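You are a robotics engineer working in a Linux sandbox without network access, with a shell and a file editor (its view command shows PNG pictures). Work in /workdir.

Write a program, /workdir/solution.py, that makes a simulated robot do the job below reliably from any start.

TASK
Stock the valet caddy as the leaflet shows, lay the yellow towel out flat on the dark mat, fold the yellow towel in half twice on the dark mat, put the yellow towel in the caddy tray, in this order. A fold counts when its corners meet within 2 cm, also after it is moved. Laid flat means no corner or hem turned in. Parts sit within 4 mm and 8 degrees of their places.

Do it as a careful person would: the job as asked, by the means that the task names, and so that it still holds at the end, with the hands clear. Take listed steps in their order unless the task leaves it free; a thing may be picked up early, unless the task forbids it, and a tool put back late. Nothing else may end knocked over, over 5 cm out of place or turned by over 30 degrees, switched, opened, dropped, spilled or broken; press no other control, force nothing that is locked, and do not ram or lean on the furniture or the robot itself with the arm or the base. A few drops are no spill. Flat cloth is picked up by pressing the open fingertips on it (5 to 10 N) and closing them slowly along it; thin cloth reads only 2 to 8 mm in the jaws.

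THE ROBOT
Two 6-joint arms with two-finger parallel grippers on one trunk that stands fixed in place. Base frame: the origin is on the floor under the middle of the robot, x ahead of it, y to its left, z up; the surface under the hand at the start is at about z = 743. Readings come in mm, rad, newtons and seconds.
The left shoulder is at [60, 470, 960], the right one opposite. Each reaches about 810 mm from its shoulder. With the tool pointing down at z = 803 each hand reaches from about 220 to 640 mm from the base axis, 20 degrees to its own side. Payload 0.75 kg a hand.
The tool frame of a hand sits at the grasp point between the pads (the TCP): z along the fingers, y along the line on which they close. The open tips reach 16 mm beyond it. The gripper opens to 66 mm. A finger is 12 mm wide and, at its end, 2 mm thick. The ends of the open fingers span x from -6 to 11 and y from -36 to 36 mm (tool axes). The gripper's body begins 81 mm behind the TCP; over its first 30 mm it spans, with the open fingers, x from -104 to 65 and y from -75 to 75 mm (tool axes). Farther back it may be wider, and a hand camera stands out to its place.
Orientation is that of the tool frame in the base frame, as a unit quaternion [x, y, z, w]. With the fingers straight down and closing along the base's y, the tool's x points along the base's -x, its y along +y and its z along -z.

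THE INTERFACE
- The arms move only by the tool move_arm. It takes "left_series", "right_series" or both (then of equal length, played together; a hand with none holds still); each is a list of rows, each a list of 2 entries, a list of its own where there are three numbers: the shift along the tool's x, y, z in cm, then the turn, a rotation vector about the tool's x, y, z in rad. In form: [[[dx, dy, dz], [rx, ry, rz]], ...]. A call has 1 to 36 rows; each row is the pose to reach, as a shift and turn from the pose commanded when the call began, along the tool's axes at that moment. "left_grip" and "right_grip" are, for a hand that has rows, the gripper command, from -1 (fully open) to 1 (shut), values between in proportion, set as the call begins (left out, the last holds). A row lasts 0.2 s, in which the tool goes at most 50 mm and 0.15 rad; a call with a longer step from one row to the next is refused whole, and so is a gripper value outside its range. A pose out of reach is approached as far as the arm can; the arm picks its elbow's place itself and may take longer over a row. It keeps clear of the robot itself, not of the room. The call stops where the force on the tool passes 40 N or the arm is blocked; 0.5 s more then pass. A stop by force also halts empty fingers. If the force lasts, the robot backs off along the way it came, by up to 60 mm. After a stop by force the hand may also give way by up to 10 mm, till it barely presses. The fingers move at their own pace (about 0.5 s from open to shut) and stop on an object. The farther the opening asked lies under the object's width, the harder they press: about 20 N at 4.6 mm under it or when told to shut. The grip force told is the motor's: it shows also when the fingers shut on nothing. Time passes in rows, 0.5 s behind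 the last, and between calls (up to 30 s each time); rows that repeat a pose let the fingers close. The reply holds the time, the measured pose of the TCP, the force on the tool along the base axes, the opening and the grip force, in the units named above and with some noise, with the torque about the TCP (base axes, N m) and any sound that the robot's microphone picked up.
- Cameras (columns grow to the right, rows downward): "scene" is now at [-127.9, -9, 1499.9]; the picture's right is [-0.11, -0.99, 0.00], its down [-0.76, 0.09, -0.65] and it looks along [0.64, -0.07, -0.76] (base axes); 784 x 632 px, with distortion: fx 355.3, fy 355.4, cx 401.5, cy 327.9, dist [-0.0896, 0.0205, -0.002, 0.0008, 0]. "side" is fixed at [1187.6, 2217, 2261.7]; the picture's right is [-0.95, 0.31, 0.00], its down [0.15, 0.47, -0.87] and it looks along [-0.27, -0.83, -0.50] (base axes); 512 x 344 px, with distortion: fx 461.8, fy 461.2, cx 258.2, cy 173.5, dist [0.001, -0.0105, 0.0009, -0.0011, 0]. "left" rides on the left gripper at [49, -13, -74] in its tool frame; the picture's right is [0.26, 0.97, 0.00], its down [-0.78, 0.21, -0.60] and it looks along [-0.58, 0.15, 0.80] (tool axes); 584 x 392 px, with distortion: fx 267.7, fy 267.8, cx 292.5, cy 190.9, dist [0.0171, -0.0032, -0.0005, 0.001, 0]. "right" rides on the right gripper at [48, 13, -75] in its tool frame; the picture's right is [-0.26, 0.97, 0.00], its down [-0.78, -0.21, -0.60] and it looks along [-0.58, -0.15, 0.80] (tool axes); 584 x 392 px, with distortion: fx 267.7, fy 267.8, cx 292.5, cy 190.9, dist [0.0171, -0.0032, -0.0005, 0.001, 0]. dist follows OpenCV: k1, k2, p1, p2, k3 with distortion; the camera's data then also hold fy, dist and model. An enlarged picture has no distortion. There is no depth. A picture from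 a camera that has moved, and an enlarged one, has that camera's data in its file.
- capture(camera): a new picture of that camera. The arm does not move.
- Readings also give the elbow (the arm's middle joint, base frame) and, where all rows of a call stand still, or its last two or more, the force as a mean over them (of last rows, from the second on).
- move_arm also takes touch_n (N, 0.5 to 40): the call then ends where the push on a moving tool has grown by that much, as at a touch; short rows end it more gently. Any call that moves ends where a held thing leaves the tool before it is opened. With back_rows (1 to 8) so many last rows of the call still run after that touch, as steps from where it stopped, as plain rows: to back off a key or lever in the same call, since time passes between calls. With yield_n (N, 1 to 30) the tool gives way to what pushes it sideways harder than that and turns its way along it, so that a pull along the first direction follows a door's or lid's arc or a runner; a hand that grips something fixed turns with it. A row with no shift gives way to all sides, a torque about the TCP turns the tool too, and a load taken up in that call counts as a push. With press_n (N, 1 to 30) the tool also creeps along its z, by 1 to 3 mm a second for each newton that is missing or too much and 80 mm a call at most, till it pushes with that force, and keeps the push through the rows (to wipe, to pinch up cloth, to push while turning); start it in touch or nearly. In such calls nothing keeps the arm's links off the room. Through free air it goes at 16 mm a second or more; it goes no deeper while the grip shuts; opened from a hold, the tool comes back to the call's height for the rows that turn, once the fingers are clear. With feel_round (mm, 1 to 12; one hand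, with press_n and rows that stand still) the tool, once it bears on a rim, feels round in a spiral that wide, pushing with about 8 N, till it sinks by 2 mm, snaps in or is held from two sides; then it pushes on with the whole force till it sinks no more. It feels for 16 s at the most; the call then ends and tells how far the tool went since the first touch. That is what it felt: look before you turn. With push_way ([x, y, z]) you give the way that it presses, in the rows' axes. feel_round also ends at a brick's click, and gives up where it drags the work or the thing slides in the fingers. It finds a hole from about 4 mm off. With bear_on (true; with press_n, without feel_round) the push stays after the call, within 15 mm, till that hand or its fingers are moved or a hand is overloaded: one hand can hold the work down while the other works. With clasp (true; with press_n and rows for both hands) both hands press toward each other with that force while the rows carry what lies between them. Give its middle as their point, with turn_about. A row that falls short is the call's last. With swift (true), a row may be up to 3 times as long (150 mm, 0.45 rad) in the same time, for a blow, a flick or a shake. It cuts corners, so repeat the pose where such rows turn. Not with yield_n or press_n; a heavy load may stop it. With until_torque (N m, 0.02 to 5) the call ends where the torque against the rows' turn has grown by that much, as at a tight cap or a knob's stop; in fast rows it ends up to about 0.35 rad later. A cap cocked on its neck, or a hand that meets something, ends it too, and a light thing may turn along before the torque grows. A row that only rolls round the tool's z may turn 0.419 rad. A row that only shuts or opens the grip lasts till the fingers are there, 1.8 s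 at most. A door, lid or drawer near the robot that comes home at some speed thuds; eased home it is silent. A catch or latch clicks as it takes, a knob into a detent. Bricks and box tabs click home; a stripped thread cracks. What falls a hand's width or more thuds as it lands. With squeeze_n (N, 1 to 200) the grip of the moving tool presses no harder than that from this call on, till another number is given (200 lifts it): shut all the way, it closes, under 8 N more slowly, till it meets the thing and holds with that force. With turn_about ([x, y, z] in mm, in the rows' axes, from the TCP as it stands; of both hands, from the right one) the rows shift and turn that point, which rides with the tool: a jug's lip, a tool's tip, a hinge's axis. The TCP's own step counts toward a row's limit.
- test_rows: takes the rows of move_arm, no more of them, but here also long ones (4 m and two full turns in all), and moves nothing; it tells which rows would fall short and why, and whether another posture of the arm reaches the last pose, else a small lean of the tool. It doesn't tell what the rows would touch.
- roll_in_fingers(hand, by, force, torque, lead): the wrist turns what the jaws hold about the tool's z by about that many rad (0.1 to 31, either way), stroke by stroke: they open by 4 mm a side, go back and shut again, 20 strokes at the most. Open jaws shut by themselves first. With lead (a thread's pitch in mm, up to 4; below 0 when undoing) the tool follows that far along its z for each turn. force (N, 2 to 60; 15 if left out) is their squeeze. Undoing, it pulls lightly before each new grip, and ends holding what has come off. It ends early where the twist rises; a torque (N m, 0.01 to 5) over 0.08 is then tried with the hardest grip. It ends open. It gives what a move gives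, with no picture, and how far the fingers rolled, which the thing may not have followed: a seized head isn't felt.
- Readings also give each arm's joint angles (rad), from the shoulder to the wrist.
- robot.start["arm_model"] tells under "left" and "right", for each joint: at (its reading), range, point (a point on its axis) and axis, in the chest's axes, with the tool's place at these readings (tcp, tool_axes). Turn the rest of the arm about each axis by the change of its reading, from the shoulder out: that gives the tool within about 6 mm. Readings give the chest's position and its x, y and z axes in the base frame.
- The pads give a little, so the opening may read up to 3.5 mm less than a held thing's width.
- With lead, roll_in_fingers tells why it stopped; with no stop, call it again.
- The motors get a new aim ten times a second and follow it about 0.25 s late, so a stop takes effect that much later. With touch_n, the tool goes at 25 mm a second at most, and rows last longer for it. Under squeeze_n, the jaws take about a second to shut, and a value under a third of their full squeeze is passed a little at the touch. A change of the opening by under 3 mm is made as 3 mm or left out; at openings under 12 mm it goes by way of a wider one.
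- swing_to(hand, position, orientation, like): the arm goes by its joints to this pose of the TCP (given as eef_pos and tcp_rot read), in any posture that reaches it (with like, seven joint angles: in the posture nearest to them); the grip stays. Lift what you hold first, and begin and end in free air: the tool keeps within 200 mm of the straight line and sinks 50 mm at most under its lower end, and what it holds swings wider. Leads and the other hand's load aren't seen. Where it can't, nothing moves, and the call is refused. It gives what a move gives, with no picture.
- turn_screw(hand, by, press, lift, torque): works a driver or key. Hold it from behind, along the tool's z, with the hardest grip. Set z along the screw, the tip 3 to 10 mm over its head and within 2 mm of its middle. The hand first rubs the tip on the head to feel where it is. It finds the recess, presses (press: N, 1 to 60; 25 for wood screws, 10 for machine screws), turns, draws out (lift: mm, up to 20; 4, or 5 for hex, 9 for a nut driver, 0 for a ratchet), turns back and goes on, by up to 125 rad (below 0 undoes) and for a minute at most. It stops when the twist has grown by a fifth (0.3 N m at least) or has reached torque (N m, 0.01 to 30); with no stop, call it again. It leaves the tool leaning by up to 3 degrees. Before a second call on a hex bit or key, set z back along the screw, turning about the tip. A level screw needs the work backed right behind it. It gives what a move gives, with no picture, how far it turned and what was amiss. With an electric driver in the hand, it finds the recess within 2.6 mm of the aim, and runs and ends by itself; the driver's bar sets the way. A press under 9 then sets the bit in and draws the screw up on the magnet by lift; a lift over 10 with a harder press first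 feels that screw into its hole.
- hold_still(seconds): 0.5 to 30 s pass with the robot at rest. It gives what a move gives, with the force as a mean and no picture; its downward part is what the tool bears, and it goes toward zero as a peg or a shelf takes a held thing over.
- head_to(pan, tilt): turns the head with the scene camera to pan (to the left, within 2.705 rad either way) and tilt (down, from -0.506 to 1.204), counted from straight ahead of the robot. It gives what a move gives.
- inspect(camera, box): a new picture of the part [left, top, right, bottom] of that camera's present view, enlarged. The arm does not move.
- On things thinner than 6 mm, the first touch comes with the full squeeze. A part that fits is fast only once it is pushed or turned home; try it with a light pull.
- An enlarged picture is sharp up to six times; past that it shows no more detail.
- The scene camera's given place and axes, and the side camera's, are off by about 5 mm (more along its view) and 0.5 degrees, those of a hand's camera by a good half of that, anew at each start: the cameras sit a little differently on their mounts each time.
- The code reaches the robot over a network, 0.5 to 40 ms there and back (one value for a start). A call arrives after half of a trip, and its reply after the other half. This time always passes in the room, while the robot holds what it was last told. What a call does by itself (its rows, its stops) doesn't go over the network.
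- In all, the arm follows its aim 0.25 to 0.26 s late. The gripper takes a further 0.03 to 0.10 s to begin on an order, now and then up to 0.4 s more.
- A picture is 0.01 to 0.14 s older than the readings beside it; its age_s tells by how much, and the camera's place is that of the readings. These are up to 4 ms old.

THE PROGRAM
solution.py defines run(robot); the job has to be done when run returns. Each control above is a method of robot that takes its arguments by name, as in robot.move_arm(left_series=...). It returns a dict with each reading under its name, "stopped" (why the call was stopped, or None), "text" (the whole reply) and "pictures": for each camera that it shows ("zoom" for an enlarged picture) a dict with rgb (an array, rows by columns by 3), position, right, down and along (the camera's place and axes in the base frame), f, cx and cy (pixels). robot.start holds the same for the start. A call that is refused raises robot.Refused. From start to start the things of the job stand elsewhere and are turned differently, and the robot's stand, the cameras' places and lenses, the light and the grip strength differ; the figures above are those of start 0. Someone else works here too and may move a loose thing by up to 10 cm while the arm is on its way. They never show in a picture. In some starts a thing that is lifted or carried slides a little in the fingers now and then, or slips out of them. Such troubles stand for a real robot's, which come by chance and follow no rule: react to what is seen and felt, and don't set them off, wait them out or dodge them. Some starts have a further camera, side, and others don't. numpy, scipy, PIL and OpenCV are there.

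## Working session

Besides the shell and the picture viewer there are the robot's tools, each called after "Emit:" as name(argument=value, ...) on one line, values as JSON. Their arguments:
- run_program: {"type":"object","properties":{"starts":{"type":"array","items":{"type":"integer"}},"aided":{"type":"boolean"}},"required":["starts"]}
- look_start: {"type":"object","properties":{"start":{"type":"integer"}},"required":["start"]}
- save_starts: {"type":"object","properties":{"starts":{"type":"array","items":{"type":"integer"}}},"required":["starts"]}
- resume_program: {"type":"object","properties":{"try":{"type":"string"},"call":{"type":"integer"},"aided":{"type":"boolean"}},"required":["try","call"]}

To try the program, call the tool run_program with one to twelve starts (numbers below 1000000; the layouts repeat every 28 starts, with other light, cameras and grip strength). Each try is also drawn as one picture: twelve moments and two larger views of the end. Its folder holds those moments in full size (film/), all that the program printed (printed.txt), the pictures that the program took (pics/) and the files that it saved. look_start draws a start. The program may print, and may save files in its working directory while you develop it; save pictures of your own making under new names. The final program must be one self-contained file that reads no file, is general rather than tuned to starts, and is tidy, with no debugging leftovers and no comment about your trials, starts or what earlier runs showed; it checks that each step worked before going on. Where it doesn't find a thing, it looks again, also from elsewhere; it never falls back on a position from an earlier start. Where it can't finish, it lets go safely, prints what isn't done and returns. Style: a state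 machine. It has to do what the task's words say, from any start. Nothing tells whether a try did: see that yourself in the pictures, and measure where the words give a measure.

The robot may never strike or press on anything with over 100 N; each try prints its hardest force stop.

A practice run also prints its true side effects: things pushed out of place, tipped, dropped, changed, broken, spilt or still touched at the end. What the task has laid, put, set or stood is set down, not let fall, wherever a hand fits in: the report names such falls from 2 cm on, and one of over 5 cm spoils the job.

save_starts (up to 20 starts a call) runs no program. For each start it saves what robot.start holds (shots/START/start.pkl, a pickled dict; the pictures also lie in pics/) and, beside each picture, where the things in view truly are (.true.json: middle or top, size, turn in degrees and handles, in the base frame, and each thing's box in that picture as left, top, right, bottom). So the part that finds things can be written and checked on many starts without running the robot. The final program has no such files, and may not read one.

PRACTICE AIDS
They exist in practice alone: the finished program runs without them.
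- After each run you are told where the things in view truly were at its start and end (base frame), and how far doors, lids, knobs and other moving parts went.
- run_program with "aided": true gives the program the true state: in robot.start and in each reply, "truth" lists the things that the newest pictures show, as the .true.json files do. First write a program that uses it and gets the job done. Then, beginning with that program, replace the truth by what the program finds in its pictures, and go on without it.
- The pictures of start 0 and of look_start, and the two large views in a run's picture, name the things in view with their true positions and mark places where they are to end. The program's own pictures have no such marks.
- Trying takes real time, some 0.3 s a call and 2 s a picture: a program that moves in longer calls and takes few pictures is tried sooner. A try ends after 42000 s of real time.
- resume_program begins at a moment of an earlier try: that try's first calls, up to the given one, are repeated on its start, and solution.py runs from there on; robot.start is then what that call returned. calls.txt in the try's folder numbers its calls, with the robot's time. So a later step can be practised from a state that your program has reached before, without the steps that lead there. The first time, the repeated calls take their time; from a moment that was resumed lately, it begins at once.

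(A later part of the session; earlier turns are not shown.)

```bash
cd /workdir && cat src/80_stock* src/50_handling*
```

```text
# ---------------------------------------------------------------- the job

class State(Enum):
    CALIBRATE = auto()
    READ_LEAFLET = auto()
    FIND_CADDY = auto()
    FIND_PARTS = auto()
    NEXT_PART = auto()
    HAND_OVER = auto()
    SEAT_PART = auto()
    CHECK_STOCK = auto()
    FIND_TOWEL = auto()
    DRAW_OUT = auto()
    DOUBLE = auto()
    TAKE_SECOND = auto()
    OPEN_OUT = auto()
    SPREAD = auto()
    SMOOTH = auto()
    FOLD_ONCE = auto()
    FOLD_AGAIN = auto()
    STOW = auto()
    CHECK_TRAY = auto()
    DONE = auto()


class Stocking:
    """The states that find the bench's things and stock the caddy."""

    def __init__(self, robot):
        self.rig = Rig(robot)
        self.first_views = [View(picture) for name, picture in robot.start["pictures"].items() if name != "side"]
        self.failures = Counter()
        self.mat = self.caddy = self.layout = self.part = None
        self.feet = {}          # where the parts stand that are not yet in the caddy
        self.seated = []

    def standing(self, but=None):
        loose = [(part.shape, foot) for part, foot in self.feet.items() if part is not but]
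        return loose + [(part.shape, self.seat_of(part)) for part in self.seated]

    def seat_of(self, part):
        return at(self.caddy.world(self.layout[part]), HOLE_Z)

    def level_at(self, xy):
        return MAT_Z if np.all(np.abs(self.mat.local(xy)) < MAT_HALF) else BENCH_Z

    def looks(self, arm, targets, distance, turn=0):
        """Views down on some points; each further turn takes them from another side."""
        views = []
        for target in targets:
            places = arm.viewpoints(target, distance, HOVER_Z + 40)
            if places:
                self.rig.travel(arm, places[turn % len(places)], height=HOVER_Z + 40,
                                opening=FULL_OPENING, pause=2)
                views.append(self.rig.look(arm))
        return views

    def calibrate(self):
        rig, turn = self.rig, self.failures[State.CALIBRATE]
        mat = self.mat or rough_mat(self.first_views)
        middle = mat.origin if mat else rig.left.shoulder[:2] * [1, 0] + [400.0, 0.0]
        for arm in rig.arms:
            rig.rest(arm)
        shots = [shot for arm in rig.arms for shot in survey(rig, arm, middle, 1 - 0.06 * turn)]
        self.mat = rough_mat([view for _, view in shots])
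        if self.mat is None:
            raise Trouble("the mat is not to be seen")
        self.mat, misfit = calibrate(rig, self.mat, shots)
        trace('cal', self.mat.origin, self.mat.yaw * 1000, misfit)  # dev
        keep('cal', dict(mat=self.mat, L=(rig.left.offsets, rig.left.mount), R=(rig.right.offsets, rig.right.mount)))  # dev
        if misfit > 0.6:
            raise Trouble("the pictures of the mat do not agree")
        for arm in rig.arms:
            balance_white(arm, self.mat, [view for own, view in shots if own is arm])
        return State.READ_LEAFLET

    def read_leaflet(self):
        rig, arm, turn = self.rig, self.rig.right, self.failures[State.READ_LEAFLET]
        for sideways in (-200, -80, -320, 40, 160):
            target = at(self.mat.world([MAT_HALF[0] + 90, sideways - 30 * turn]), 850.0 - 20 * turn)
            place = arm.aimed(target, 400, 0.0, np.array([0.7 - 0.1 * turn, 0.0]))
            if not arm.reaches(place):
                continue
            rig.go({arm: place}, opening=FULL_OPENING, pause=2)
            view = rig.look(arm)
            keep('leaf', view)  # dev
            for corners in caddy_drawings(view)[:3]:
                close = rig.enlarge(arm, view, view.origin + 400 * view.sight(corners) @ view.axes.T, 8)
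                keep('leafz', close)  # dev
                for outline in caddy_drawings(close)[:2]:
                    self.layout = read_drawing(close, outline)
                    if self.layout:
                        trace('leaflet', sideways, [self.layout[part][0] for part in PARTS])  # dev
                        return State.FIND_CADDY
        raise Trouble("the leaflet could not be read")

    def refined_caddy(self, view, caddy):
        for part in self.seated:
            view = without(view, part.shape, at(caddy.world(self.layout[part]), HOLE_Z))
        return measure_caddy(view, caddy, [self.layout[part] for part in self.seated])

    def locate_caddy(self, turn=0):
        arm, views = self.rig.right, []
        around = self.caddy.origin if self.caddy else self.mat.world([0.0, -2 * MAT_HALF[1]])
        for shift in ([0, 0], [0, -150], [120, 0], [-100, 0], [0, 150]):
            views += self.looks(arm, [at(around + shift, BLOCK_Z)], 420, turn)
            caddy, sure = find_caddy(views, around - 250, around + 250)
            trace('caddy', sure, caddy and caddy.origin)  # dev
            if sure > 0.45:
                for view in self.looks(arm, [at(caddy.world(BLOCK.mean(0)), BLOCK_Z)], 330, turn):
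                    views.append(view)
                    caddy = find_caddy([view], caddy.origin - 30, caddy.origin + 30)[0] or caddy
                    caddy = self.refined_caddy(view, caddy)
                    if caddy:
                        self.caddy = caddy
                        return view
        raise Trouble("the caddy is not to be seen")

    def find_caddy(self):
        self.locate_caddy(self.failures[State.FIND_CADDY])
        self.rig.rest(self.rig.right)
        return State.FIND_PARTS

    def find_parts(self):
        rig, turn = self.rig, sum(self.failures.values())
        wanted = [part for part in PARTS if part not in self.seated]
        low, high = self.mat.origin + WORK_AREA
        views = []
        for arm, rows, least in ((rig.left, (480, 330), 0.45), (rig.left, (180, 40), 0.4),
                                 (rig.right, (-100, -350), 0.3)):
            rig.rest(rig.other(arm))
            spots = [[-130, rows[1]], [-130, rows[0]], [20, rows[0]], [20, rows[1]]]
            views += self.looks(arm, at(self.mat.world(spots), 800.0), 360, turn)
            found = find_parts(views, wanted, low, high)
            keep('items', views)  # dev
            trace('parts', *[(part.colour, xy, sure) for part, (xy, sure) in found.items()])  # dev
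            self.feet = {part: at(xy, self.level_at(xy)) for part, (xy, sure) in found.items() if sure > least}
            if len(self.feet) == len(wanted) and (turn == 0 or arm is rig.right):
                return State.NEXT_PART
        raise Trouble("not all parts are to be seen")

    def next_part(self):
        if not self.feet:
            return State.CHECK_STOCK
        middle = self.handover_spot()
        self.part = min(self.feet, key=lambda part: (part.shape is STICK, self.layout[part][0] != 0,
                                                     length(self.feet[part] - middle)))
        near = length(self.feet[self.part][:2] - self.rig.right.shoulder[:2]) < 570
        return State.SEAT_PART if near else State.HAND_OVER

    def handover_spot(self, part=None):
        """A free spot on the mat, as near to both shoulders as may be."""
        spots = self.mat.world(plan_grid(30 - MAT_HALF, MAT_HALF - 29, 10.0).reshape(-1, 2))
        cost = np.max([length(spots - arm.shoulder[:2]) for arm in self.rig.arms], 0)
        cost += 2 * np.maximum(DECK_X + 125 - spots[:, 0], 0)
        for _, foot in self.standing(but=part) if part else []:
            cost += 3 * np.maximum(90 - length(spots - foot[:2]), 0)
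        return at(spots[cost.argmin()], MAT_Z)

    def hand_over(self):
        rig, part = self.rig, self.part
        standing = self.standing(but=part)
        rig.rest(rig.right)
        pick_up(rig, rig.left, part, self.feet[part], grips(part), standing)
        self.feet[part] = set_down(rig, rig.left, self.handover_spot(part), standing)
        return State.SEAT_PART

    def seat_part(self):
        rig, arm, part = self.rig, self.rig.right, self.part
        rig.rest(rig.left)
        standing = self.standing(but=part)
        load = best_grip(rig, arm, grips(part), self.seat_of(part), standing)[0]
        pick_up(rig, arm, part, self.feet[part], [load], standing)
        yaw = best_grip(rig, arm, [arm.load], self.seat_of(part), standing)[1].yaw
        peek = 7 * heading(yaw)     # so that the hole shows beside the held part
        carry(rig, arm, at(self.seat_of(part)[:2] + peek, BLOCK_Z + 30), yaw, standing)
        for attempt in range(3):
            view = check_load(rig, arm, play=3.0 if attempt else 1.2)
            view = without(view, part.shape, arm.place.world(arm.load.foot))
            caddy = self.refined_caddy(view, self.caddy)
            if caddy is None:
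                raise Trouble("the caddy is not where it was")
            trace('  caddy moved', caddy.origin - self.caddy.origin, (caddy.yaw - self.caddy.yaw) * 1000)  # dev
            self.caddy = caddy
            nudge = 1.5 * (attempt > 0) * heading(2.4 * (attempt + 2 * self.failures[State.SEAT_PART]))
            if sink_into(rig, arm, self.seat_of(part)[:2] + nudge, yaw):
                release(rig, arm)
                report(part)  # dev
                del self.feet[part]
                self.seated.append(part)
                return State.NEXT_PART if self.in_its_hole(rig.look(arm), part) else State.CHECK_STOCK
            rig.go({arm: [arm.load.place(at(self.seat_of(part)[:2] + shift, BLOCK_Z + 25), yaw)
                          for shift in (0.0, peek)]}, speed=50, pause=2)
        raise Trouble(f"the {part.name} does not go into its hole")

    def in_its_hole(self, view, part):
        seat = self.seat_of(part)
        sure = find_parts([view], [part], seat[:2] - 6, seat[:2] + 6, HOLE_Z)[part][1]
        trace('  seated', part.colour, sure)  # dev
        return sure > 0.35

    def check_stock(self):
        """Looks at the caddy, and again from other sides at each part that does not show in its hole."""
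        arm = self.rig.right
        view = self.locate_caddy(self.failures[State.CHECK_STOCK])
        keep('stock', view, caddy=self.caddy)  # dev
        missing = []
        for part in self.seated:
            top = self.seat_of(part) + part.shape.height * UP
            closer = (other for turn in range(4) for other in self.looks(arm, [top], 240, turn))
            if not any(self.in_its_hole(seen, part) for seen in itertools.chain([view], closer)):
                missing.append(part)
        self.rig.rest(arm)
        self.seated = [part for part in self.seated if part not in missing]
        if missing:
            raise Trouble(f"the {missing[0].name} does not stand in its hole")
        return State.FIND_TOWEL if len(self.seated) == len(PARTS) else State.FIND_PARTS

    def let_go(self):
        """Stands a held part on the mat and raises both hands."""
        for arm in self.rig.arms:
            arm.load = arm.load and felt_load(arm)
            if arm.load:
                self.feet[self.part] = set_down(self.rig, arm, self.handover_spot(self.part),
                                                self.standing(but=self.part))


# ---------------------------------------------------------------- handling the parts

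HOVER_Z = 905.0     # the open fingers clear the bottles


def hand_points(opening):
    """Points on the fingers, the camera and the gripper's body, in the tool's axes."""
    points = []
    for (z0, xs0, ys0), (z1, xs1, ys1) in zip(FINGER_SECTIONS, FINGER_SECTIONS[1:]):
        for share in np.linspace(0, 1, 5):
            xs, ys = (np.add(a, share * np.subtract(b, a)) for a, b in ((xs0, xs1), (ys0, ys1)))
            points += [[x, side * (opening / 2 + y), z0 + share * (z1 - z0)] for side in (1, -1)
                       for x in np.linspace(*xs, 3) for y in np.linspace(*ys, 3)]
    points += [[x, y, -62] for x in (35, 55, 75) for y in (-35, 0, 35)]
    points += [[x, y, -81] for x in np.linspace(-104, 65, 9) for y in np.linspace(-75, 75, 7)]
    return np.array(points)


def clearance(place, opening, standing):
    """How far the hand at a place stays from the robot's deck and the standing parts."""
    points = place.world(hand_points(opening))
    gaps = [np.maximum(points[:, 0] - DECK_X, points[:, 2] - DECK_Z) - 10]
    for shape, foot in standing:
        apart, above = length(points[:, :2] - foot[:2]), points[:, 2] - foot[2]
        gaps += [np.maximum(apart - shape.radius, above - shape.height + shape.cap),
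                 np.maximum(apart - shape.top_radius, above - shape.height)]
    return np.min(gaps)


@dataclass
class Load:
    """How an upright part sits in the fingers: its foot in the tool's axes, and how far the
    tool leans along its heading."""
    part: Part
    foot: np.ndarray
    pitch: float

    @classmethod
    def planned(cls, part, pitch):
        return cls(part, part.shape.grip * np.array([math.sin(pitch), 0.0, math.cos(pitch)]), pitch)

    @property
    def shape(self):
        return self.part.shape

    @property
    def axis(self):
        return -np.array([math.sin(self.pitch), 0.0, math.cos(self.pitch)])

    @property
    def opening(self):
        return 2 * self.shape.radius + 11

    def place(self, foot, yaw):
        """The tool's place with the part upright on this foot."""
        place = Place(np.zeros(3), yaw, self.pitch * heading(yaw))
        return place.shifted(foot - place.world(self.foot))


def ranked_grips(arm, loads, foot, standing):
    """Pairs of load and tool place for a part standing on this foot, the best first."""
    found = []
    for load, roll in itertools.product(loads, np.arange(-2.6, 2.61, 0.13)):
        place = load.place(foot, arm.azimuth(foot) + roll)
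        gap = clearance(place, load.opening, standing)
        found.append((min(gap, 8) + 0.3 * min(gap, 25) - 20 * abs(load.pitch) - 0.7 * abs(roll), load, place))
    spare = at(10 * heading(arm.azimuth(foot)), 50.0)
    for _, load, place in sorted(found, key=lambda entry: -entry[0]):
        if arm.reaches(place, place.shifted(spare)):
            yield load, place


def best_grip(rig, arm, loads, foot, standing):
    for load, place in itertools.islice(ranked_grips(arm, loads, foot, standing), 60):
        if foot[0] > DECK_X + 90 or rig.allows(arm, place.shifted([-4.0, 0.0, 0.0])):
            trace('  grip gap', clearance(place, load.opening, standing), 'pitch', load.pitch, 'roll', place.yaw - arm.azimuth(foot))  # dev
            return load, place
    raise Trouble(f"the {arm.name} hand does not reach {np.round(foot)}")


def grips(part):
    return [Load.planned(part, pitch) for pitch in (0.0, 0.12, -0.12, 0.25, -0.25, 0.4, -0.4)]


def measure_held(view, tool, load, play):
    """The load as the hand's picture shows it, however far it has slid along its axis and
    within some play across it; None if the part's edges do not show."""
    def changed(values, slide):
        foot = load.foot - (slide + values[3]) * load.axis + [values[0], values[2], 0.0]
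        return replace(load, foot=foot, pitch=load.pitch + (values[0] - values[1]) / load.shape.height)

    def edges(moved):
        return part_edges(load.shape, tool.world(moved.foot), tool.axes @ moved.axis, view.origin)

    spans = [play, 2.5, play / 3, 3.5]
    fits = [(*fit_edges(view, lambda values: edges(changed(values, slide)), spans, load.part.colour), slide)
            for slide in (0, 6, -6, 12, 18, 24, 30, 36)]
    values, contrast, slide = max(fits, key=lambda fit: fit[1] * (1 - 0.005 * abs(fit[2])))
    trace('  held', values, slide, contrast)  # dev
    return replace(changed(values, slide), pitch=load.pitch) if contrast > 0.2 else None


def felt_load(arm):
    """The load as the fingers' opening tells it: as it was, slid down to its cap, or gone."""
    load, shape = arm.load, arm.load.shape
    if abs(arm.width - 2 * shape.radius) < 7:
        return load
    if abs(arm.width - 2 * shape.top_radius) < 6:
        slide = max(shape.height - shape.cap + load.foot @ load.axis, 0.0)
        return replace(load, foot=load.foot - slide * load.axis)
    return None


def feel_load(arm):
    arm.load = felt_load(arm)
    if arm.load is None:
        raise Trouble("a part is not in the fingers")


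def check_load(rig, arm, play=1.2):
    """Makes sure that the part is still in the fingers, and takes in how it sits there."""
    feel_load(arm)
    view = rig.look(arm)
    keep('held', view, tool=arm.place, load=(arm.load.foot, arm.load.pitch, arm.load.shape.height), part=arm.load.part.name)  # dev
    arm.load = measure_held(view, arm.place, arm.load, play) or arm.load
    return view


def pick_up(rig, arm, part, foot, loads, standing):
    """Takes an upright part, after a close look for it, and lifts it a little."""
    for _ in range(3):
        load, place = best_grip(rig, arm, loads, foot, standing)
        hover = arm.within_reach(place.at_height(HOVER_Z))
        rig.travel(arm, hover, height=HOVER_Z + 30, opening=load.opening, pause=2)
        view = rig.look(arm)
        xy, sure = find_parts([view], [part], foot[:2] - 110, foot[:2] + 110)[part]
        keep('hover', view, part=part.name, foot=foot)  # dev
        seen = measure_standing(view, part, at(xy, foot[2])) if sure > 0.35 else None
        trace(part.colour, 'seen', sure, xy - foot[:2], None if seen is None else seen - foot)  # dev
        if seen is None:
            break
        moved, foot = length(seen - foot), seen
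        if moved < 15:
            return grasp(rig, arm, load, foot, place.yaw)
    raise Trouble(f"the {part.name} is not where it was")


def grasp(rig, arm, load, foot, yaw):
    place = load.place(foot, yaw)
    above = place.at_height(foot[2] + load.shape.height + TIP + 10)
    rig.go({arm: above}, speed=80, pause=3)
    rig.settle(arm, above, within=2.0)
    if rig.move({arm: place}, touch_n=14, pause=2) and arm.place.point[2] > place.point[2] + 8:
        rig.go({arm: above}, speed=80)
        raise Trouble("the fingers met something on the way down")
    rig.settle(arm, place, within=2.0, tries=2)
    rig.stay([arm], 3, opening=0.0)
    up = UP @ arm.place.axes
    arm.load = Load(load.part, arm.place.local(foot) * [1, 0, 1], math.atan2(-up[0], -up[2]))
    trace('  shut', arm.width, arm.place.local(foot), up * 1000)  # dev
    rig.move({arm: arm.load.place(foot + 25 * UP, yaw)}, speed=80, pause=1)
    check_load(rig, arm, play=4.0)


def carry(rig, arm, foot, yaw, standing, lowest=BENCH_Z + 25):
    """Brings the held part's foot to a point, as low as the standing parts allow."""
    load, here = arm.load, arm.place
    start = here.world(load.foot)
    shares = np.linspace(0, 1, 40)
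    track = start + shares[:, None] * (foot - start)
    level = max(lowest, start[2], foot[2])
    for level in np.arange(level, BENCH_Z + 165, 15):
        places = [load.place(at(point, level), here.yaw + share * (yaw - here.yaw))
                  for point, share in zip(track, shares)]
        if (all(clearance(place, arm.width, standing) > 25 for place in places)
                and np.all(track[:, 0] > DECK_X + load.shape.radius + 20)
                and all(level > other[2] + shape.height + 22
                        or length(track[:, :2] - other[:2]).min() > shape.radius + load.shape.radius + 25
                        for shape, other in standing)):
            break
    path = [arm.within_reach(load.place(at(start, level), here.yaw)),
            arm.within_reach(load.place(at(foot, level), yaw)), load.place(foot, yaw)]
    trace('  carry at', level)  # dev
    for goal, speed in zip(path, (100, 180, 80)):
        goal = goal.shifted(goal.axes @ (load.foot - arm.load.foot))
        if length(goal.point - arm.place.point) > 6:
            stopped = rig.move({arm: goal}, speed=speed, pause=2)
            feel_load(arm)
            if stopped:
                raise Trouble(f"a carry ended early: {stopped}")


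def release(rig, arm):
    """Opens a little and draws the fingers straight up off the part."""
    load, arm.load = arm.load, None
    rig.stay([arm], 3, opening=load.opening - 2)
    here = arm.place
    rise = here.world(load.foot)[2] + load.shape.height + TIP + 15 - here.point[2]
    rig.go({arm: here.shifted(0.4 * rise * UP)}, speed=50)
    rig.go({arm: arm.within_reach(here.shifted(rise * UP))}, speed=100)
    rig.go({arm: arm.within_reach(here.at_height(HOVER_Z + 30))})


def set_down(rig, arm, spot, standing):
    """Stands the held part on a spot and lets go; returns its foot."""
    yaw = best_grip(rig, arm, [arm.load], spot, standing)[1].yaw
    carry(rig, arm, spot + 30 * UP, yaw, standing)
    check_load(rig, arm)
    rig.go({arm: arm.load.place(spot + 10 * UP, yaw)}, speed=50, pause=1)
    for _ in range(3):
        rig.move({arm: arm.load.place(spot - 3 * UP, yaw)}, touch_n=12, pause=2)
        foot = arm.place.world(arm.load.foot)
        trace('  set', foot - spot, arm.force)  # dev
        if foot[2] < spot[2] + 3:
            break
    release(rig, arm)
    return at(foot, spot[2])


def sink_into(rig, arm, hole, yaw):
    """Lowers the held part into a hole; tells whether it went in and down to the bottom."""
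    load, rim = arm.load, at(hole, BLOCK_Z)
    for height in (12, 6):
        rig.go({arm: load.place(rim + height * UP, yaw)}, speed=40, pause=3)
    rig.settle(arm, load.place(rim + 6 * UP, yaw), load.foot, within=0.8, tries=4)
    here = arm.place
    stopped = rig.move({arm: here.shifted(rim - 9 * UP - here.world(load.foot))}, touch_n=14, pause=2)
    trace('  enter', bool(stopped), arm.place.world(load.foot) - rim, arm.force)  # dev
    if arm.place.world(load.foot)[2] > BLOCK_Z - 4.5:
        return False
    for _ in range(3):
        stopped = rig.move({arm: load.place(at(hole, HOLE_Z), yaw)}, touch_n=14, pause=2)
        trace('  sink', bool(stopped), arm.place.world(load.foot) - rim, arm.force)  # dev
        if arm.place.world(load.foot)[2] < HOLE_Z + 6:
            break
    return arm.place.world(load.foot)[2] < HOLE_Z + 14
```

```bash
cd /workdir && sed -n 262,290p src/90_towel_job.py && ls exp dev && cat dev/tl.py dev/dry2.py && cat dev/build.py
```

```text
        back to lay the held hem on the other one."""
        rig, hem, drop = self.rig, np.array([FOLDED_X, y]), SIDE - HEM_GRASP
        inward, offsets = self.take_hem(holds, layers)
        tilts = {arm: hold.tilt for arm, hold in holds.items()}
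        track = laying(hem + (drop + 22) * AHEAD, AHEAD, drop, 70.0, 0.0)[:5]
        track[4] = at(hem + SIDE / 2 * AHEAD, MAT_Z + drop - SIDE / 2)
        self.left_at = hem + SIDE / 4 * AHEAD
        hoist(rig, inward, track[0] + [30 * layers, 0, 0], -bearing(inward), tilts)
        width = stretch(rig, SIDE - HEM_INSET) if layers == 1 else span(rig)
        lead(rig, abreast(rig, track[:1], width), tilts=tilts, speed=60, pause=3)
        trace('FOLD hung', fold_dist(towel('hangf')), span(rig), *offsets.values()); snap('p_hangf', track[0] - 140 * UP, (60, 190, 160))  # dev
        lead(rig, abreast(rig, track[1:], width), tilts=tilts, speed=90, pause=3)
        towel('drawn'); snap('p_drawn', at(self.left_at, 790.), (120, 190, 50))  # dev
        goals = self.meeting_points(offsets, width)
        heights = {arm: MAT_Z + 5 + 2 * layers * LAYER + 8 * math.sin(tilt) for arm, tilt in tilts.items()}
        lead(rig, {arm: [at(goal + 14 * AHEAD, heights[arm] + 14), at(goal, heights[arm] + 4)] for arm, goal in goals.items()},
             tilts=tilts, speed=70, pause=2)
        for _ in range(2):
            rig.go({arm: arm.place.with_tip(at(goal, heights[arm])) for arm, goal in goals.items()}, speed=30, pause=2)
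            trace('  placed', *[arm.place.tip - at(goal, heights[arm]) for arm, goal in goals.items()])  # dev
        towel('placed'); trace('tips', *[arm.place.tip for arm in holds], *[arm.place.lean for arm in holds])  # dev
        for arm in holds: jaws(rig, arm)  # dev
        let_lie(rig, {arm: -AHEAD for arm in holds})
        rig.go({arm: arm.within_reach(arm.place.at_height(HOVER_Z).shifted(at(60 * arm.side * LEFTWARD, 0.0))) for arm in holds})
        rig.rest(self.own_arm)
        self.seek_towel()
        trace('FOLD rough', fold_dist(towel('rough')))  # dev

    def meeting_points(self, offsets, width):
dev:
__pycache__
align.py
b.sh
build.py
common.py
design.py
dry.py
dry2.py
edit.py
explib.py
f1.py
fing.py
fitcal.py
fric.py
g1.py
g2.py
hooks.py
lag.py
lag2.py
layouts.pkl
lib.py
mkres.py
mock.py
plot.py
show.py
sl.py
stiff.py
t.py
t1.py
t_black.py
t_black2.py
t_cal.py
t_hover.py
t_kit.py
t_seat.py
tl.py
v1.py
v2.py
v3.py
v4.py
v5.py
vclose.py
vheap.py
vheld.py
vhover.py
vj.py
vmix.py
vout.py
vs.py
wd.py

exp:
base.py
c1.py
c2.py
cl.py
cm.py
e1.py
e2.py
e2b.py
e3.py
e4.py
e5.py
full.py
p1.py
res.py
s1.py
s2.py
s3.py
s4.py
s5.py
s6.py
s7.py
s8.py
stock.py
t1.py
t2.py
tw.py
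"""tl.py RUN start... : short towel log"""
import sys,re,glob
run=sys.argv[1]; starts=sys.argv[2:] or sorted((d.split('start')[1] for d in glob.glob(f'/workdir/runs/{run}_start*')),key=int)
for s in starts:
    L=open(f'/workdir/runs/{run}_start{s}/log.txt').read().split('\n')
    i=next((k for k,l in enumerate(L) if '== FIND_TOWEL' in l),None)
    if i is None: continue
    print('=====',s,[l for l in L if '] cal ' in l][0].split('cal ')[1].split(' ')[0] if any('] cal ' in l for l in L) else ''); out=[]
    for l in L[i:]:
        m=re.match(r'\[(\d+) (\d+)s \d+r\] (.*)',l)
        if not m: continue
        t=m[3].strip(); t=re.sub(r'(\d)\.0+(?=[,\] ]|$)',r'\1',t)
        if t.startswith('=='): out.append(f'\n{m[1]}:{t[3:]}' if 'FIND_TOWEL' in t or 'FOLD' in t or 'STOW' in t else f'{m[1]}:{t[3:]}')
        elif t.startswith('TOWEL scan'): out.append('open'+t.split('open')[1].split(' {')[0]+' z'+str([int(float(x)) for x in re.findall(r',([\d.]+)\]',t.split(' open')[0])]).replace(' ',''))
        elif t.startswith('measures'): out.append('M'+t.split(' ',2)[2])
        elif re.match('VARIANT|FOLD|TRAY|TROUBLE|CRASH',t) or 'force' in t and '!' in t: out.append(t[:150])
    print(' '.join(out).lstrip('\n'))
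"""dry2.py [-v] [-f] layouts.. : kinematic dry run of the towel states (-f: from the flat towel on)"""
from mock import *
import lib,traceback
g=vars(lib); nop=lambda *a,**k:None
g.update(towel=lambda *a:np.zeros((4,3)),scene=nop,jaws=nop,snap=nop,closeup=nop,fold_dist=nop,trace=lambda *a:print(*a) if '-v' in sys.argv else None,has_cloth=lambda *a:True)
def rect(c,w,h,a=0.): return Frame(np.array(c,float),a).world(np.array([[1,1],[-1,1],[-1,-1],[1,-1]])*[w/2,h/2])
def dry(n):
    var=int(os.environ.get('VAR',4*(n%3))); g['VARIANT']=lambda j:var; off=np.array(eval(os.environ.get('OFF','0,0')),float)
    job=make(n); rig=job.rig; L,R=rig.arms; job.locate_caddy=lambda *a:rig.rest(R)
    mp=job.meeting_points
    def meet(offsets,width):
        h=between_hands(rig); rig.polys=[rect(h-[77,0]+off,160,span(rig)+52)]
        return mp(offsets,width)
    job.meeting_points=meet
    st=State.FIND_TOWEL; c=job.mat.world([110,370]); rig.polys=[c+np.array([[-160,0],[-60,-100],[80,-70],[80,70],[-60,100]])]; seq=[]
    spot=job.on_mat_near(EASY_REACH)
    if '-f' in sys.argv: rig.polys=[rect(spot+off,320,320)]; job.left_at=spot; job.towel=1; job.spreads=2; job.smoothed=True
    try:
        while st is not State.DONE and len(seq)<24:
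            rig.state=st.name; rig.taut=268
            if st is State.DOUBLE: h=L.place.tip[:2]; rig.polys=[h+np.array([[0,0],[-90,-290],[0,-380],[90,-290]])]; rig.taut=330
            if st is State.TAKE_SECOND: h=L.place.tip[:2]; rig.polys=[h+np.array([[0,0],[-215,-215],[0,-430]])]
            if st is State.OPEN_OUT: rig.polys=[rect(EASY_REACH+off+[8,0],304,320)]
            if st is State.SPREAD: rig.polys=[rect(spot+off,320,320)]
            if st is State.CHECK_TRAY: rig.polys=[rect(job.caddy.world(TRAY_MIDDLE),160,160,job.caddy.yaw)]
            seq.append(st.name); st=getattr(job,st.name.lower())()
        print(n,LAYOUTS[n][0],var,'ok',len(seq),round(rig.maxlean,2))
    except Exception as e:
        tb=traceback.extract_tb(sys.exc_info()[2]); print(n,LAYOUTS[n][0],var,seq[-1],repr(e)[:150],[(f.name,f.lineno) for f in tb[1:5]])
    for k,v in rig.worst.items():
        if v[0]<{'floor':12,'hands':6,'deck':5,'parts':15}[k[0]]: print('    ',k,v)
    sys.stdout.flush(); return job
if __name__=='__main__':
    for n in [int(a) for a in sys.argv[1:] if a.isdigit()]: dry(n)
"""build.py [exp.py|final]  -> /workdir/solution.py"""
import sys,glob,re
mode=sys.argv[1]
src=''.join(open(f).read() for f in sorted(glob.glob('/workdir/src/*.py')))
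if mode=='final':
    src='\n'.join(l for l in src.split('\n') if not l.rstrip().endswith('# dev')).rstrip()+'\n'
else:
    src+='\n'+open('/workdir/dev/hooks.py').read()+'\n'+open(mode).read()
compile(src,'solution.py','exec')
open('/workdir/solution.py','w').write(src)
```

```bash
cd /workdir && python3 dev/tl.py 047 25 20 1 | cut -c1-260 | head -150; nproc
```

```text
===== 25 [435.3,43.4]
362:FIND_TOWEL open 0.29 top 789 z[741,741,753,741] 369:DRAW_OUT 382:DOUBLE 415:TAKE_SECOND 429:OPEN_OUT 
450:FIND_TOWEL open 0.99 top 757 z[751,757,745,744] M0.03 [-5.3,0.5,1.6,-6.6] rag 12.05 area 1.03 M0.03 [-5.3,0.5,1.6,-6.6] rag 12.05 area 1.03 458:SPREAD 
489:FIND_TOWEL open 0.96 top 757 z[750,757,746,744] M-0.03 [-9.1,-0.3,-12.3,-6.7] rag 13.66 area 0.99 499:SMOOTH 
538:FIND_TOWEL open 0.95 top 757 z[750,757,744,744] M-0.02 [-5.4,-12.5,-17.1,0.3] rag 13.71 area 0.98 M-0.02 [-5.4,-12.5,-17.1,0.3] rag 13.71 area 0.98 550:SPREAD 
584:FIND_TOWEL open 0.99 top 763 z[755,763,745,744] M0 [-3.1,-1.3,-8.2,0.5] rag 6.46 area 1.02 590:SMOOTH 
629:FIND_TOWEL open 0.98 top 755 z[749,755,745,744] M-0.01 [-2.8,-1.6,-8,-5] rag 6.16 area 1.01 M-0.01 [-2.8,-1.6,-8,-5] rag 6.16 area 1.01 
641:FOLD_ONCE FOLD hung [301,432,291,291,418,319] 280.92 [28.6,-25.1] [28.4,24.2] FOLD rough [296,297,27,7,313,314] M0.01 [0.7,16.6,-6.2,-4.2] rag 23.57 area 0.53 FOLD1 [296,297,27,7,313,314] 
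692:FOLD_AGAIN FOLD hung [290,302,26,18,299,310] 102.44 [28.2,-28.7] [29.4,27.3] FOLD rough [23,30,9,16,15,25] M0.03 [5.1,-3.5,-7.8,2.9] rag 9.77 area 0.27 M-0.02 [6.4,16.9,-5.2,2.6] rag 22.40 area 0.28 FOLD2 [13,10,14,14,9,18] 
760:STOW VARIANT stow 0 FOLD held [8,24,14,25,7,30] 2.70 FOLD hung [7,22,254,25,251,276] 2.70 FOLD in [5,24,161,26,157,157] 784:CHECK_TRAY TRAY [[-65.8,-66],[-66.6,-57],[-71.3,-74.3],[-0.6,76.6]] [9,17,157,23,149,167] M-0.75 [-17,72.7,-43.3,21.3] rag 27.69 are
793:FIND_TOWEL open 0.22 top 796 z[747,746,761,745]
===== 20 [494.9,-107.7]
368:FIND_TOWEL open 0.24 top 805 z[742,750,778,741] 373:DRAW_OUT 386:DOUBLE 423:TAKE_SECOND 436:OPEN_OUT 
453:FIND_TOWEL open 0.93 top 760 z[747,747,744,742] M-0 [2.4,-6.1,-46.3,-7.8] rag 10.93 area 0.95 465:SPREAD 
499:FIND_TOWEL open 0.97 top 762 z[762,746,744,744] M0.01 [-1.2,-0,-14.2,-3] rag 10.39 area 1.01 507:SPREAD 
538:FIND_TOWEL open 0.96 top 757 z[757,745,748,746] M-0.01 [-10.4,-0.6,-14.7,-3.3] rag 6.73 area 1 550:SMOOTH 
588:FIND_TOWEL open 0.96 top 757 z[757,745,744,744] M-0.02 [-8.1,-6,-16.7,-0.4] rag 8.73 area 0.99 M-0.02 [-8.1,-6,-16.7,-0.4] rag 8.73 area 0.99 M-0.02 [-8.1,-6,-16.7,-0.4] rag 8.73 area 0.99 
599:FOLD_ONCE FOLD hung [305,426,285,292,421,316] 270.55 [30.2,-26.9] [29.2,25.3] FOLD rough [309,316,10,8,303,310] M0 [-4.79,0.6,-2.57,0.52] rag 10.29 area 0.52 M-0 [-4.26,-3.26,-2.62,1.45] rag 5.98 area 0.52 FOLD1 [309,316,7,11,302,309] 
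692:FOLD_AGAIN FOLD hung [255,268,170,83,333,306] 96.49 [28.5,29.4] [30.4,-25.6] FOLD rough [106,132,130,98,85,15] M0.18 [14.1,1.1,-9.4,27] rag 14.09 area 0.29 M0.17 [15.6,4.8,-14.9,26.1] rag 15.79 area 0.29 FOLD2 [107,133,133,98,90,10] 
759:STOW VARIANT stow 0 FOLD held [104,124,127,98,97,6] 2.80 FOLD hung [102,201,197,200,194,5] 3.10 FOLD in [81,232,236,168,170,6] 784:CHECK_TRAY TRAY [[-134.2,46.4],[-68.2,6.4],[85.6,-58.5],[77.7,-70.3]] [86,246,245,167,165,14] M-0.10 [14.5,47.1,-21.2,35.3] r
793:FIND_TOWEL open 0.26 top 801 z[783,745,749,747] M-0.08 [-151.4,-108.2,-180.8,-130.1] rag 43.25 area 0.27
===== 1 [433.0,-54.8]
342:FIND_TOWEL open 0.24 top 809 z[741,749,774,743] M0.47 [-65.7,-91.6,-234,-161.6] rag 51.08 area 0.25 349:DRAW_OUT 362:DOUBLE 391:TAKE_SECOND TROUBLE the hands would meet 
397:FIND_TOWEL open 0.47 top 776 z[744,750,744,762] M-0.14 [-47,-208.7,215.1,271.8] rag 147.40 area 0.49 403:DRAW_OUT 416:DOUBLE 448:TAKE_SECOND TROUBLE no second corner of the towel stands out 
454:FIND_TOWEL open 0.49 top 769 z[741,744,755,748] M0.05 [-27.3,-279.3,65.1,206.4] rag 85.75 area 0.50 460:DRAW_OUT 473:DOUBLE 504:TAKE_SECOND 518:OPEN_OUT 
538:FIND_TOWEL open 0.81 top 767 z[749,744,753,746] M0.07 [-44.2,-48.1,-23.6,-10.7] rag 30.34 area 0.85 547:DRAW_OUT 562:DOUBLE 593:TAKE_SECOND 606:OPEN_OUT 
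628:FIND_TOWEL open 0.89 top 762 z[745,744,744,744] M-0.03 [-4.4,-9.3,-49.3,-5.2] rag 12.84 area 0.93 642:SPREAD 
675:FIND_TOWEL open 0.93 top 761 z[744,744,746,744] M0.06 [-12,-7,-12.9,-2.7] rag 20.18 area 0.98 683:SMOOTH 
722:FIND_TOWEL open 0.93 top 761 z[744,744,744,744] M0.06 [-11.4,0.3,-10.2,-15.7] rag 15.77 area 0.97 M0.06 [-11.4,0.3,-10.2,-15.7] rag 15.77 area 0.97 729:SPREAD 
760:FIND_TOWEL open 0.97 top 756 z[745,744,744,744] M0 [1.8,-1.3,-11.7,-6.4] rag 18.67 area 1.01
2
```

```bash
cd /workdir/dev && cat vj.py lib.py && python3 vj.py 4 400 330 047 25:rough,smooth:640-800 20:rough,smooth:599-800 25:tray 20:tray 25:jaws:692-800
```

```text
"""vj.py cols w h run start:tag:idx,.. ..."""
from vout import *
cols,w,h=map(int,sys.argv[1:4]); ims=[];lab=[]; n=int(sys.argv[4])
for a in sys.argv[5:]:
    s,t,*sel=a.split(':')
    for r in runs(n):
        if s!='all' and r.split('start')[-1] not in s.split(','): continue
        ks=[k for tt in t.split(',') for k in kept(r,tt)]; ks.sort(key=lambda k:k['n'])
        if sel and '-' in sel[0][1:] and ',' not in sel[0]: lo,hi=map(int,sel[0].split('-')); ks=[k for k in ks if lo<=k['n']<=hi]
        elif sel: ks=[ks[int(i)] for i in sel[0].split(',') if -len(ks)<=int(i)<len(ks)]
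        for k in ks: ims.append(k['obj'].rgb); lab.append(r.split('start')[-1]+' '+str(k['n']))
grid(ims,cols,'/workdir/view/a.png',size=(w,h),labels=lab)
"""offline access to the program's code and to kept data"""
import glob,pickle,sys,os,json
import numpy as np, cv2
sys.path.insert(0,'/workdir/dev')
from common import truth,start,loadpic,grid
np.set_printoptions(linewidth=200,suppress=True,precision=2)
def trace(*a): pass
def keep(*a,**k): pass
for _f in sorted(glob.glob('/workdir/src/*.py')): exec(compile(open(_f).read(),_f,'exec'),globals())
def unpack(o):
    if isinstance(o,tuple) and len(o)==2 and isinstance(o[0],str):
        if o[0]=='View':
            v=View.__new__(View); v.__dict__.update(o[1]); v.rgb=cv2.imdecode(v.rgb,1); v.free=cv2.imdecode(v.free,0)>0; return v
        if o[0] in('Frame','Place'): return globals()[o[0]](**o[1])
    if isinstance(o,list): return [unpack(x) for x in o]
    if isinstance(o,dict): return {k:unpack(x) for k,x in o.items()}
    return o
def load(f): return unpack(pickle.load(open(f,'rb')))
def kept(run,tag): return [load(f) for f in sorted(glob.glob(f'{run}/dbg/*_{tag}.pkl'))]
def calls(run):
    out=[]; f=open(run+'/calls.pkl','rb')
    while True:
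        try: out.append(pickle.load(f))
        except Exception: return out
def runs(n): return sorted(glob.glob(f'/workdir/runs/{n:03d}_*'),key=lambda r:int(r.split('start')[-1].split('_')[0]) if r.split('start')[-1].split('_')[0].isdigit() else 0)
class FakeRobot:
    def __init__(s,st): s.start=st
```

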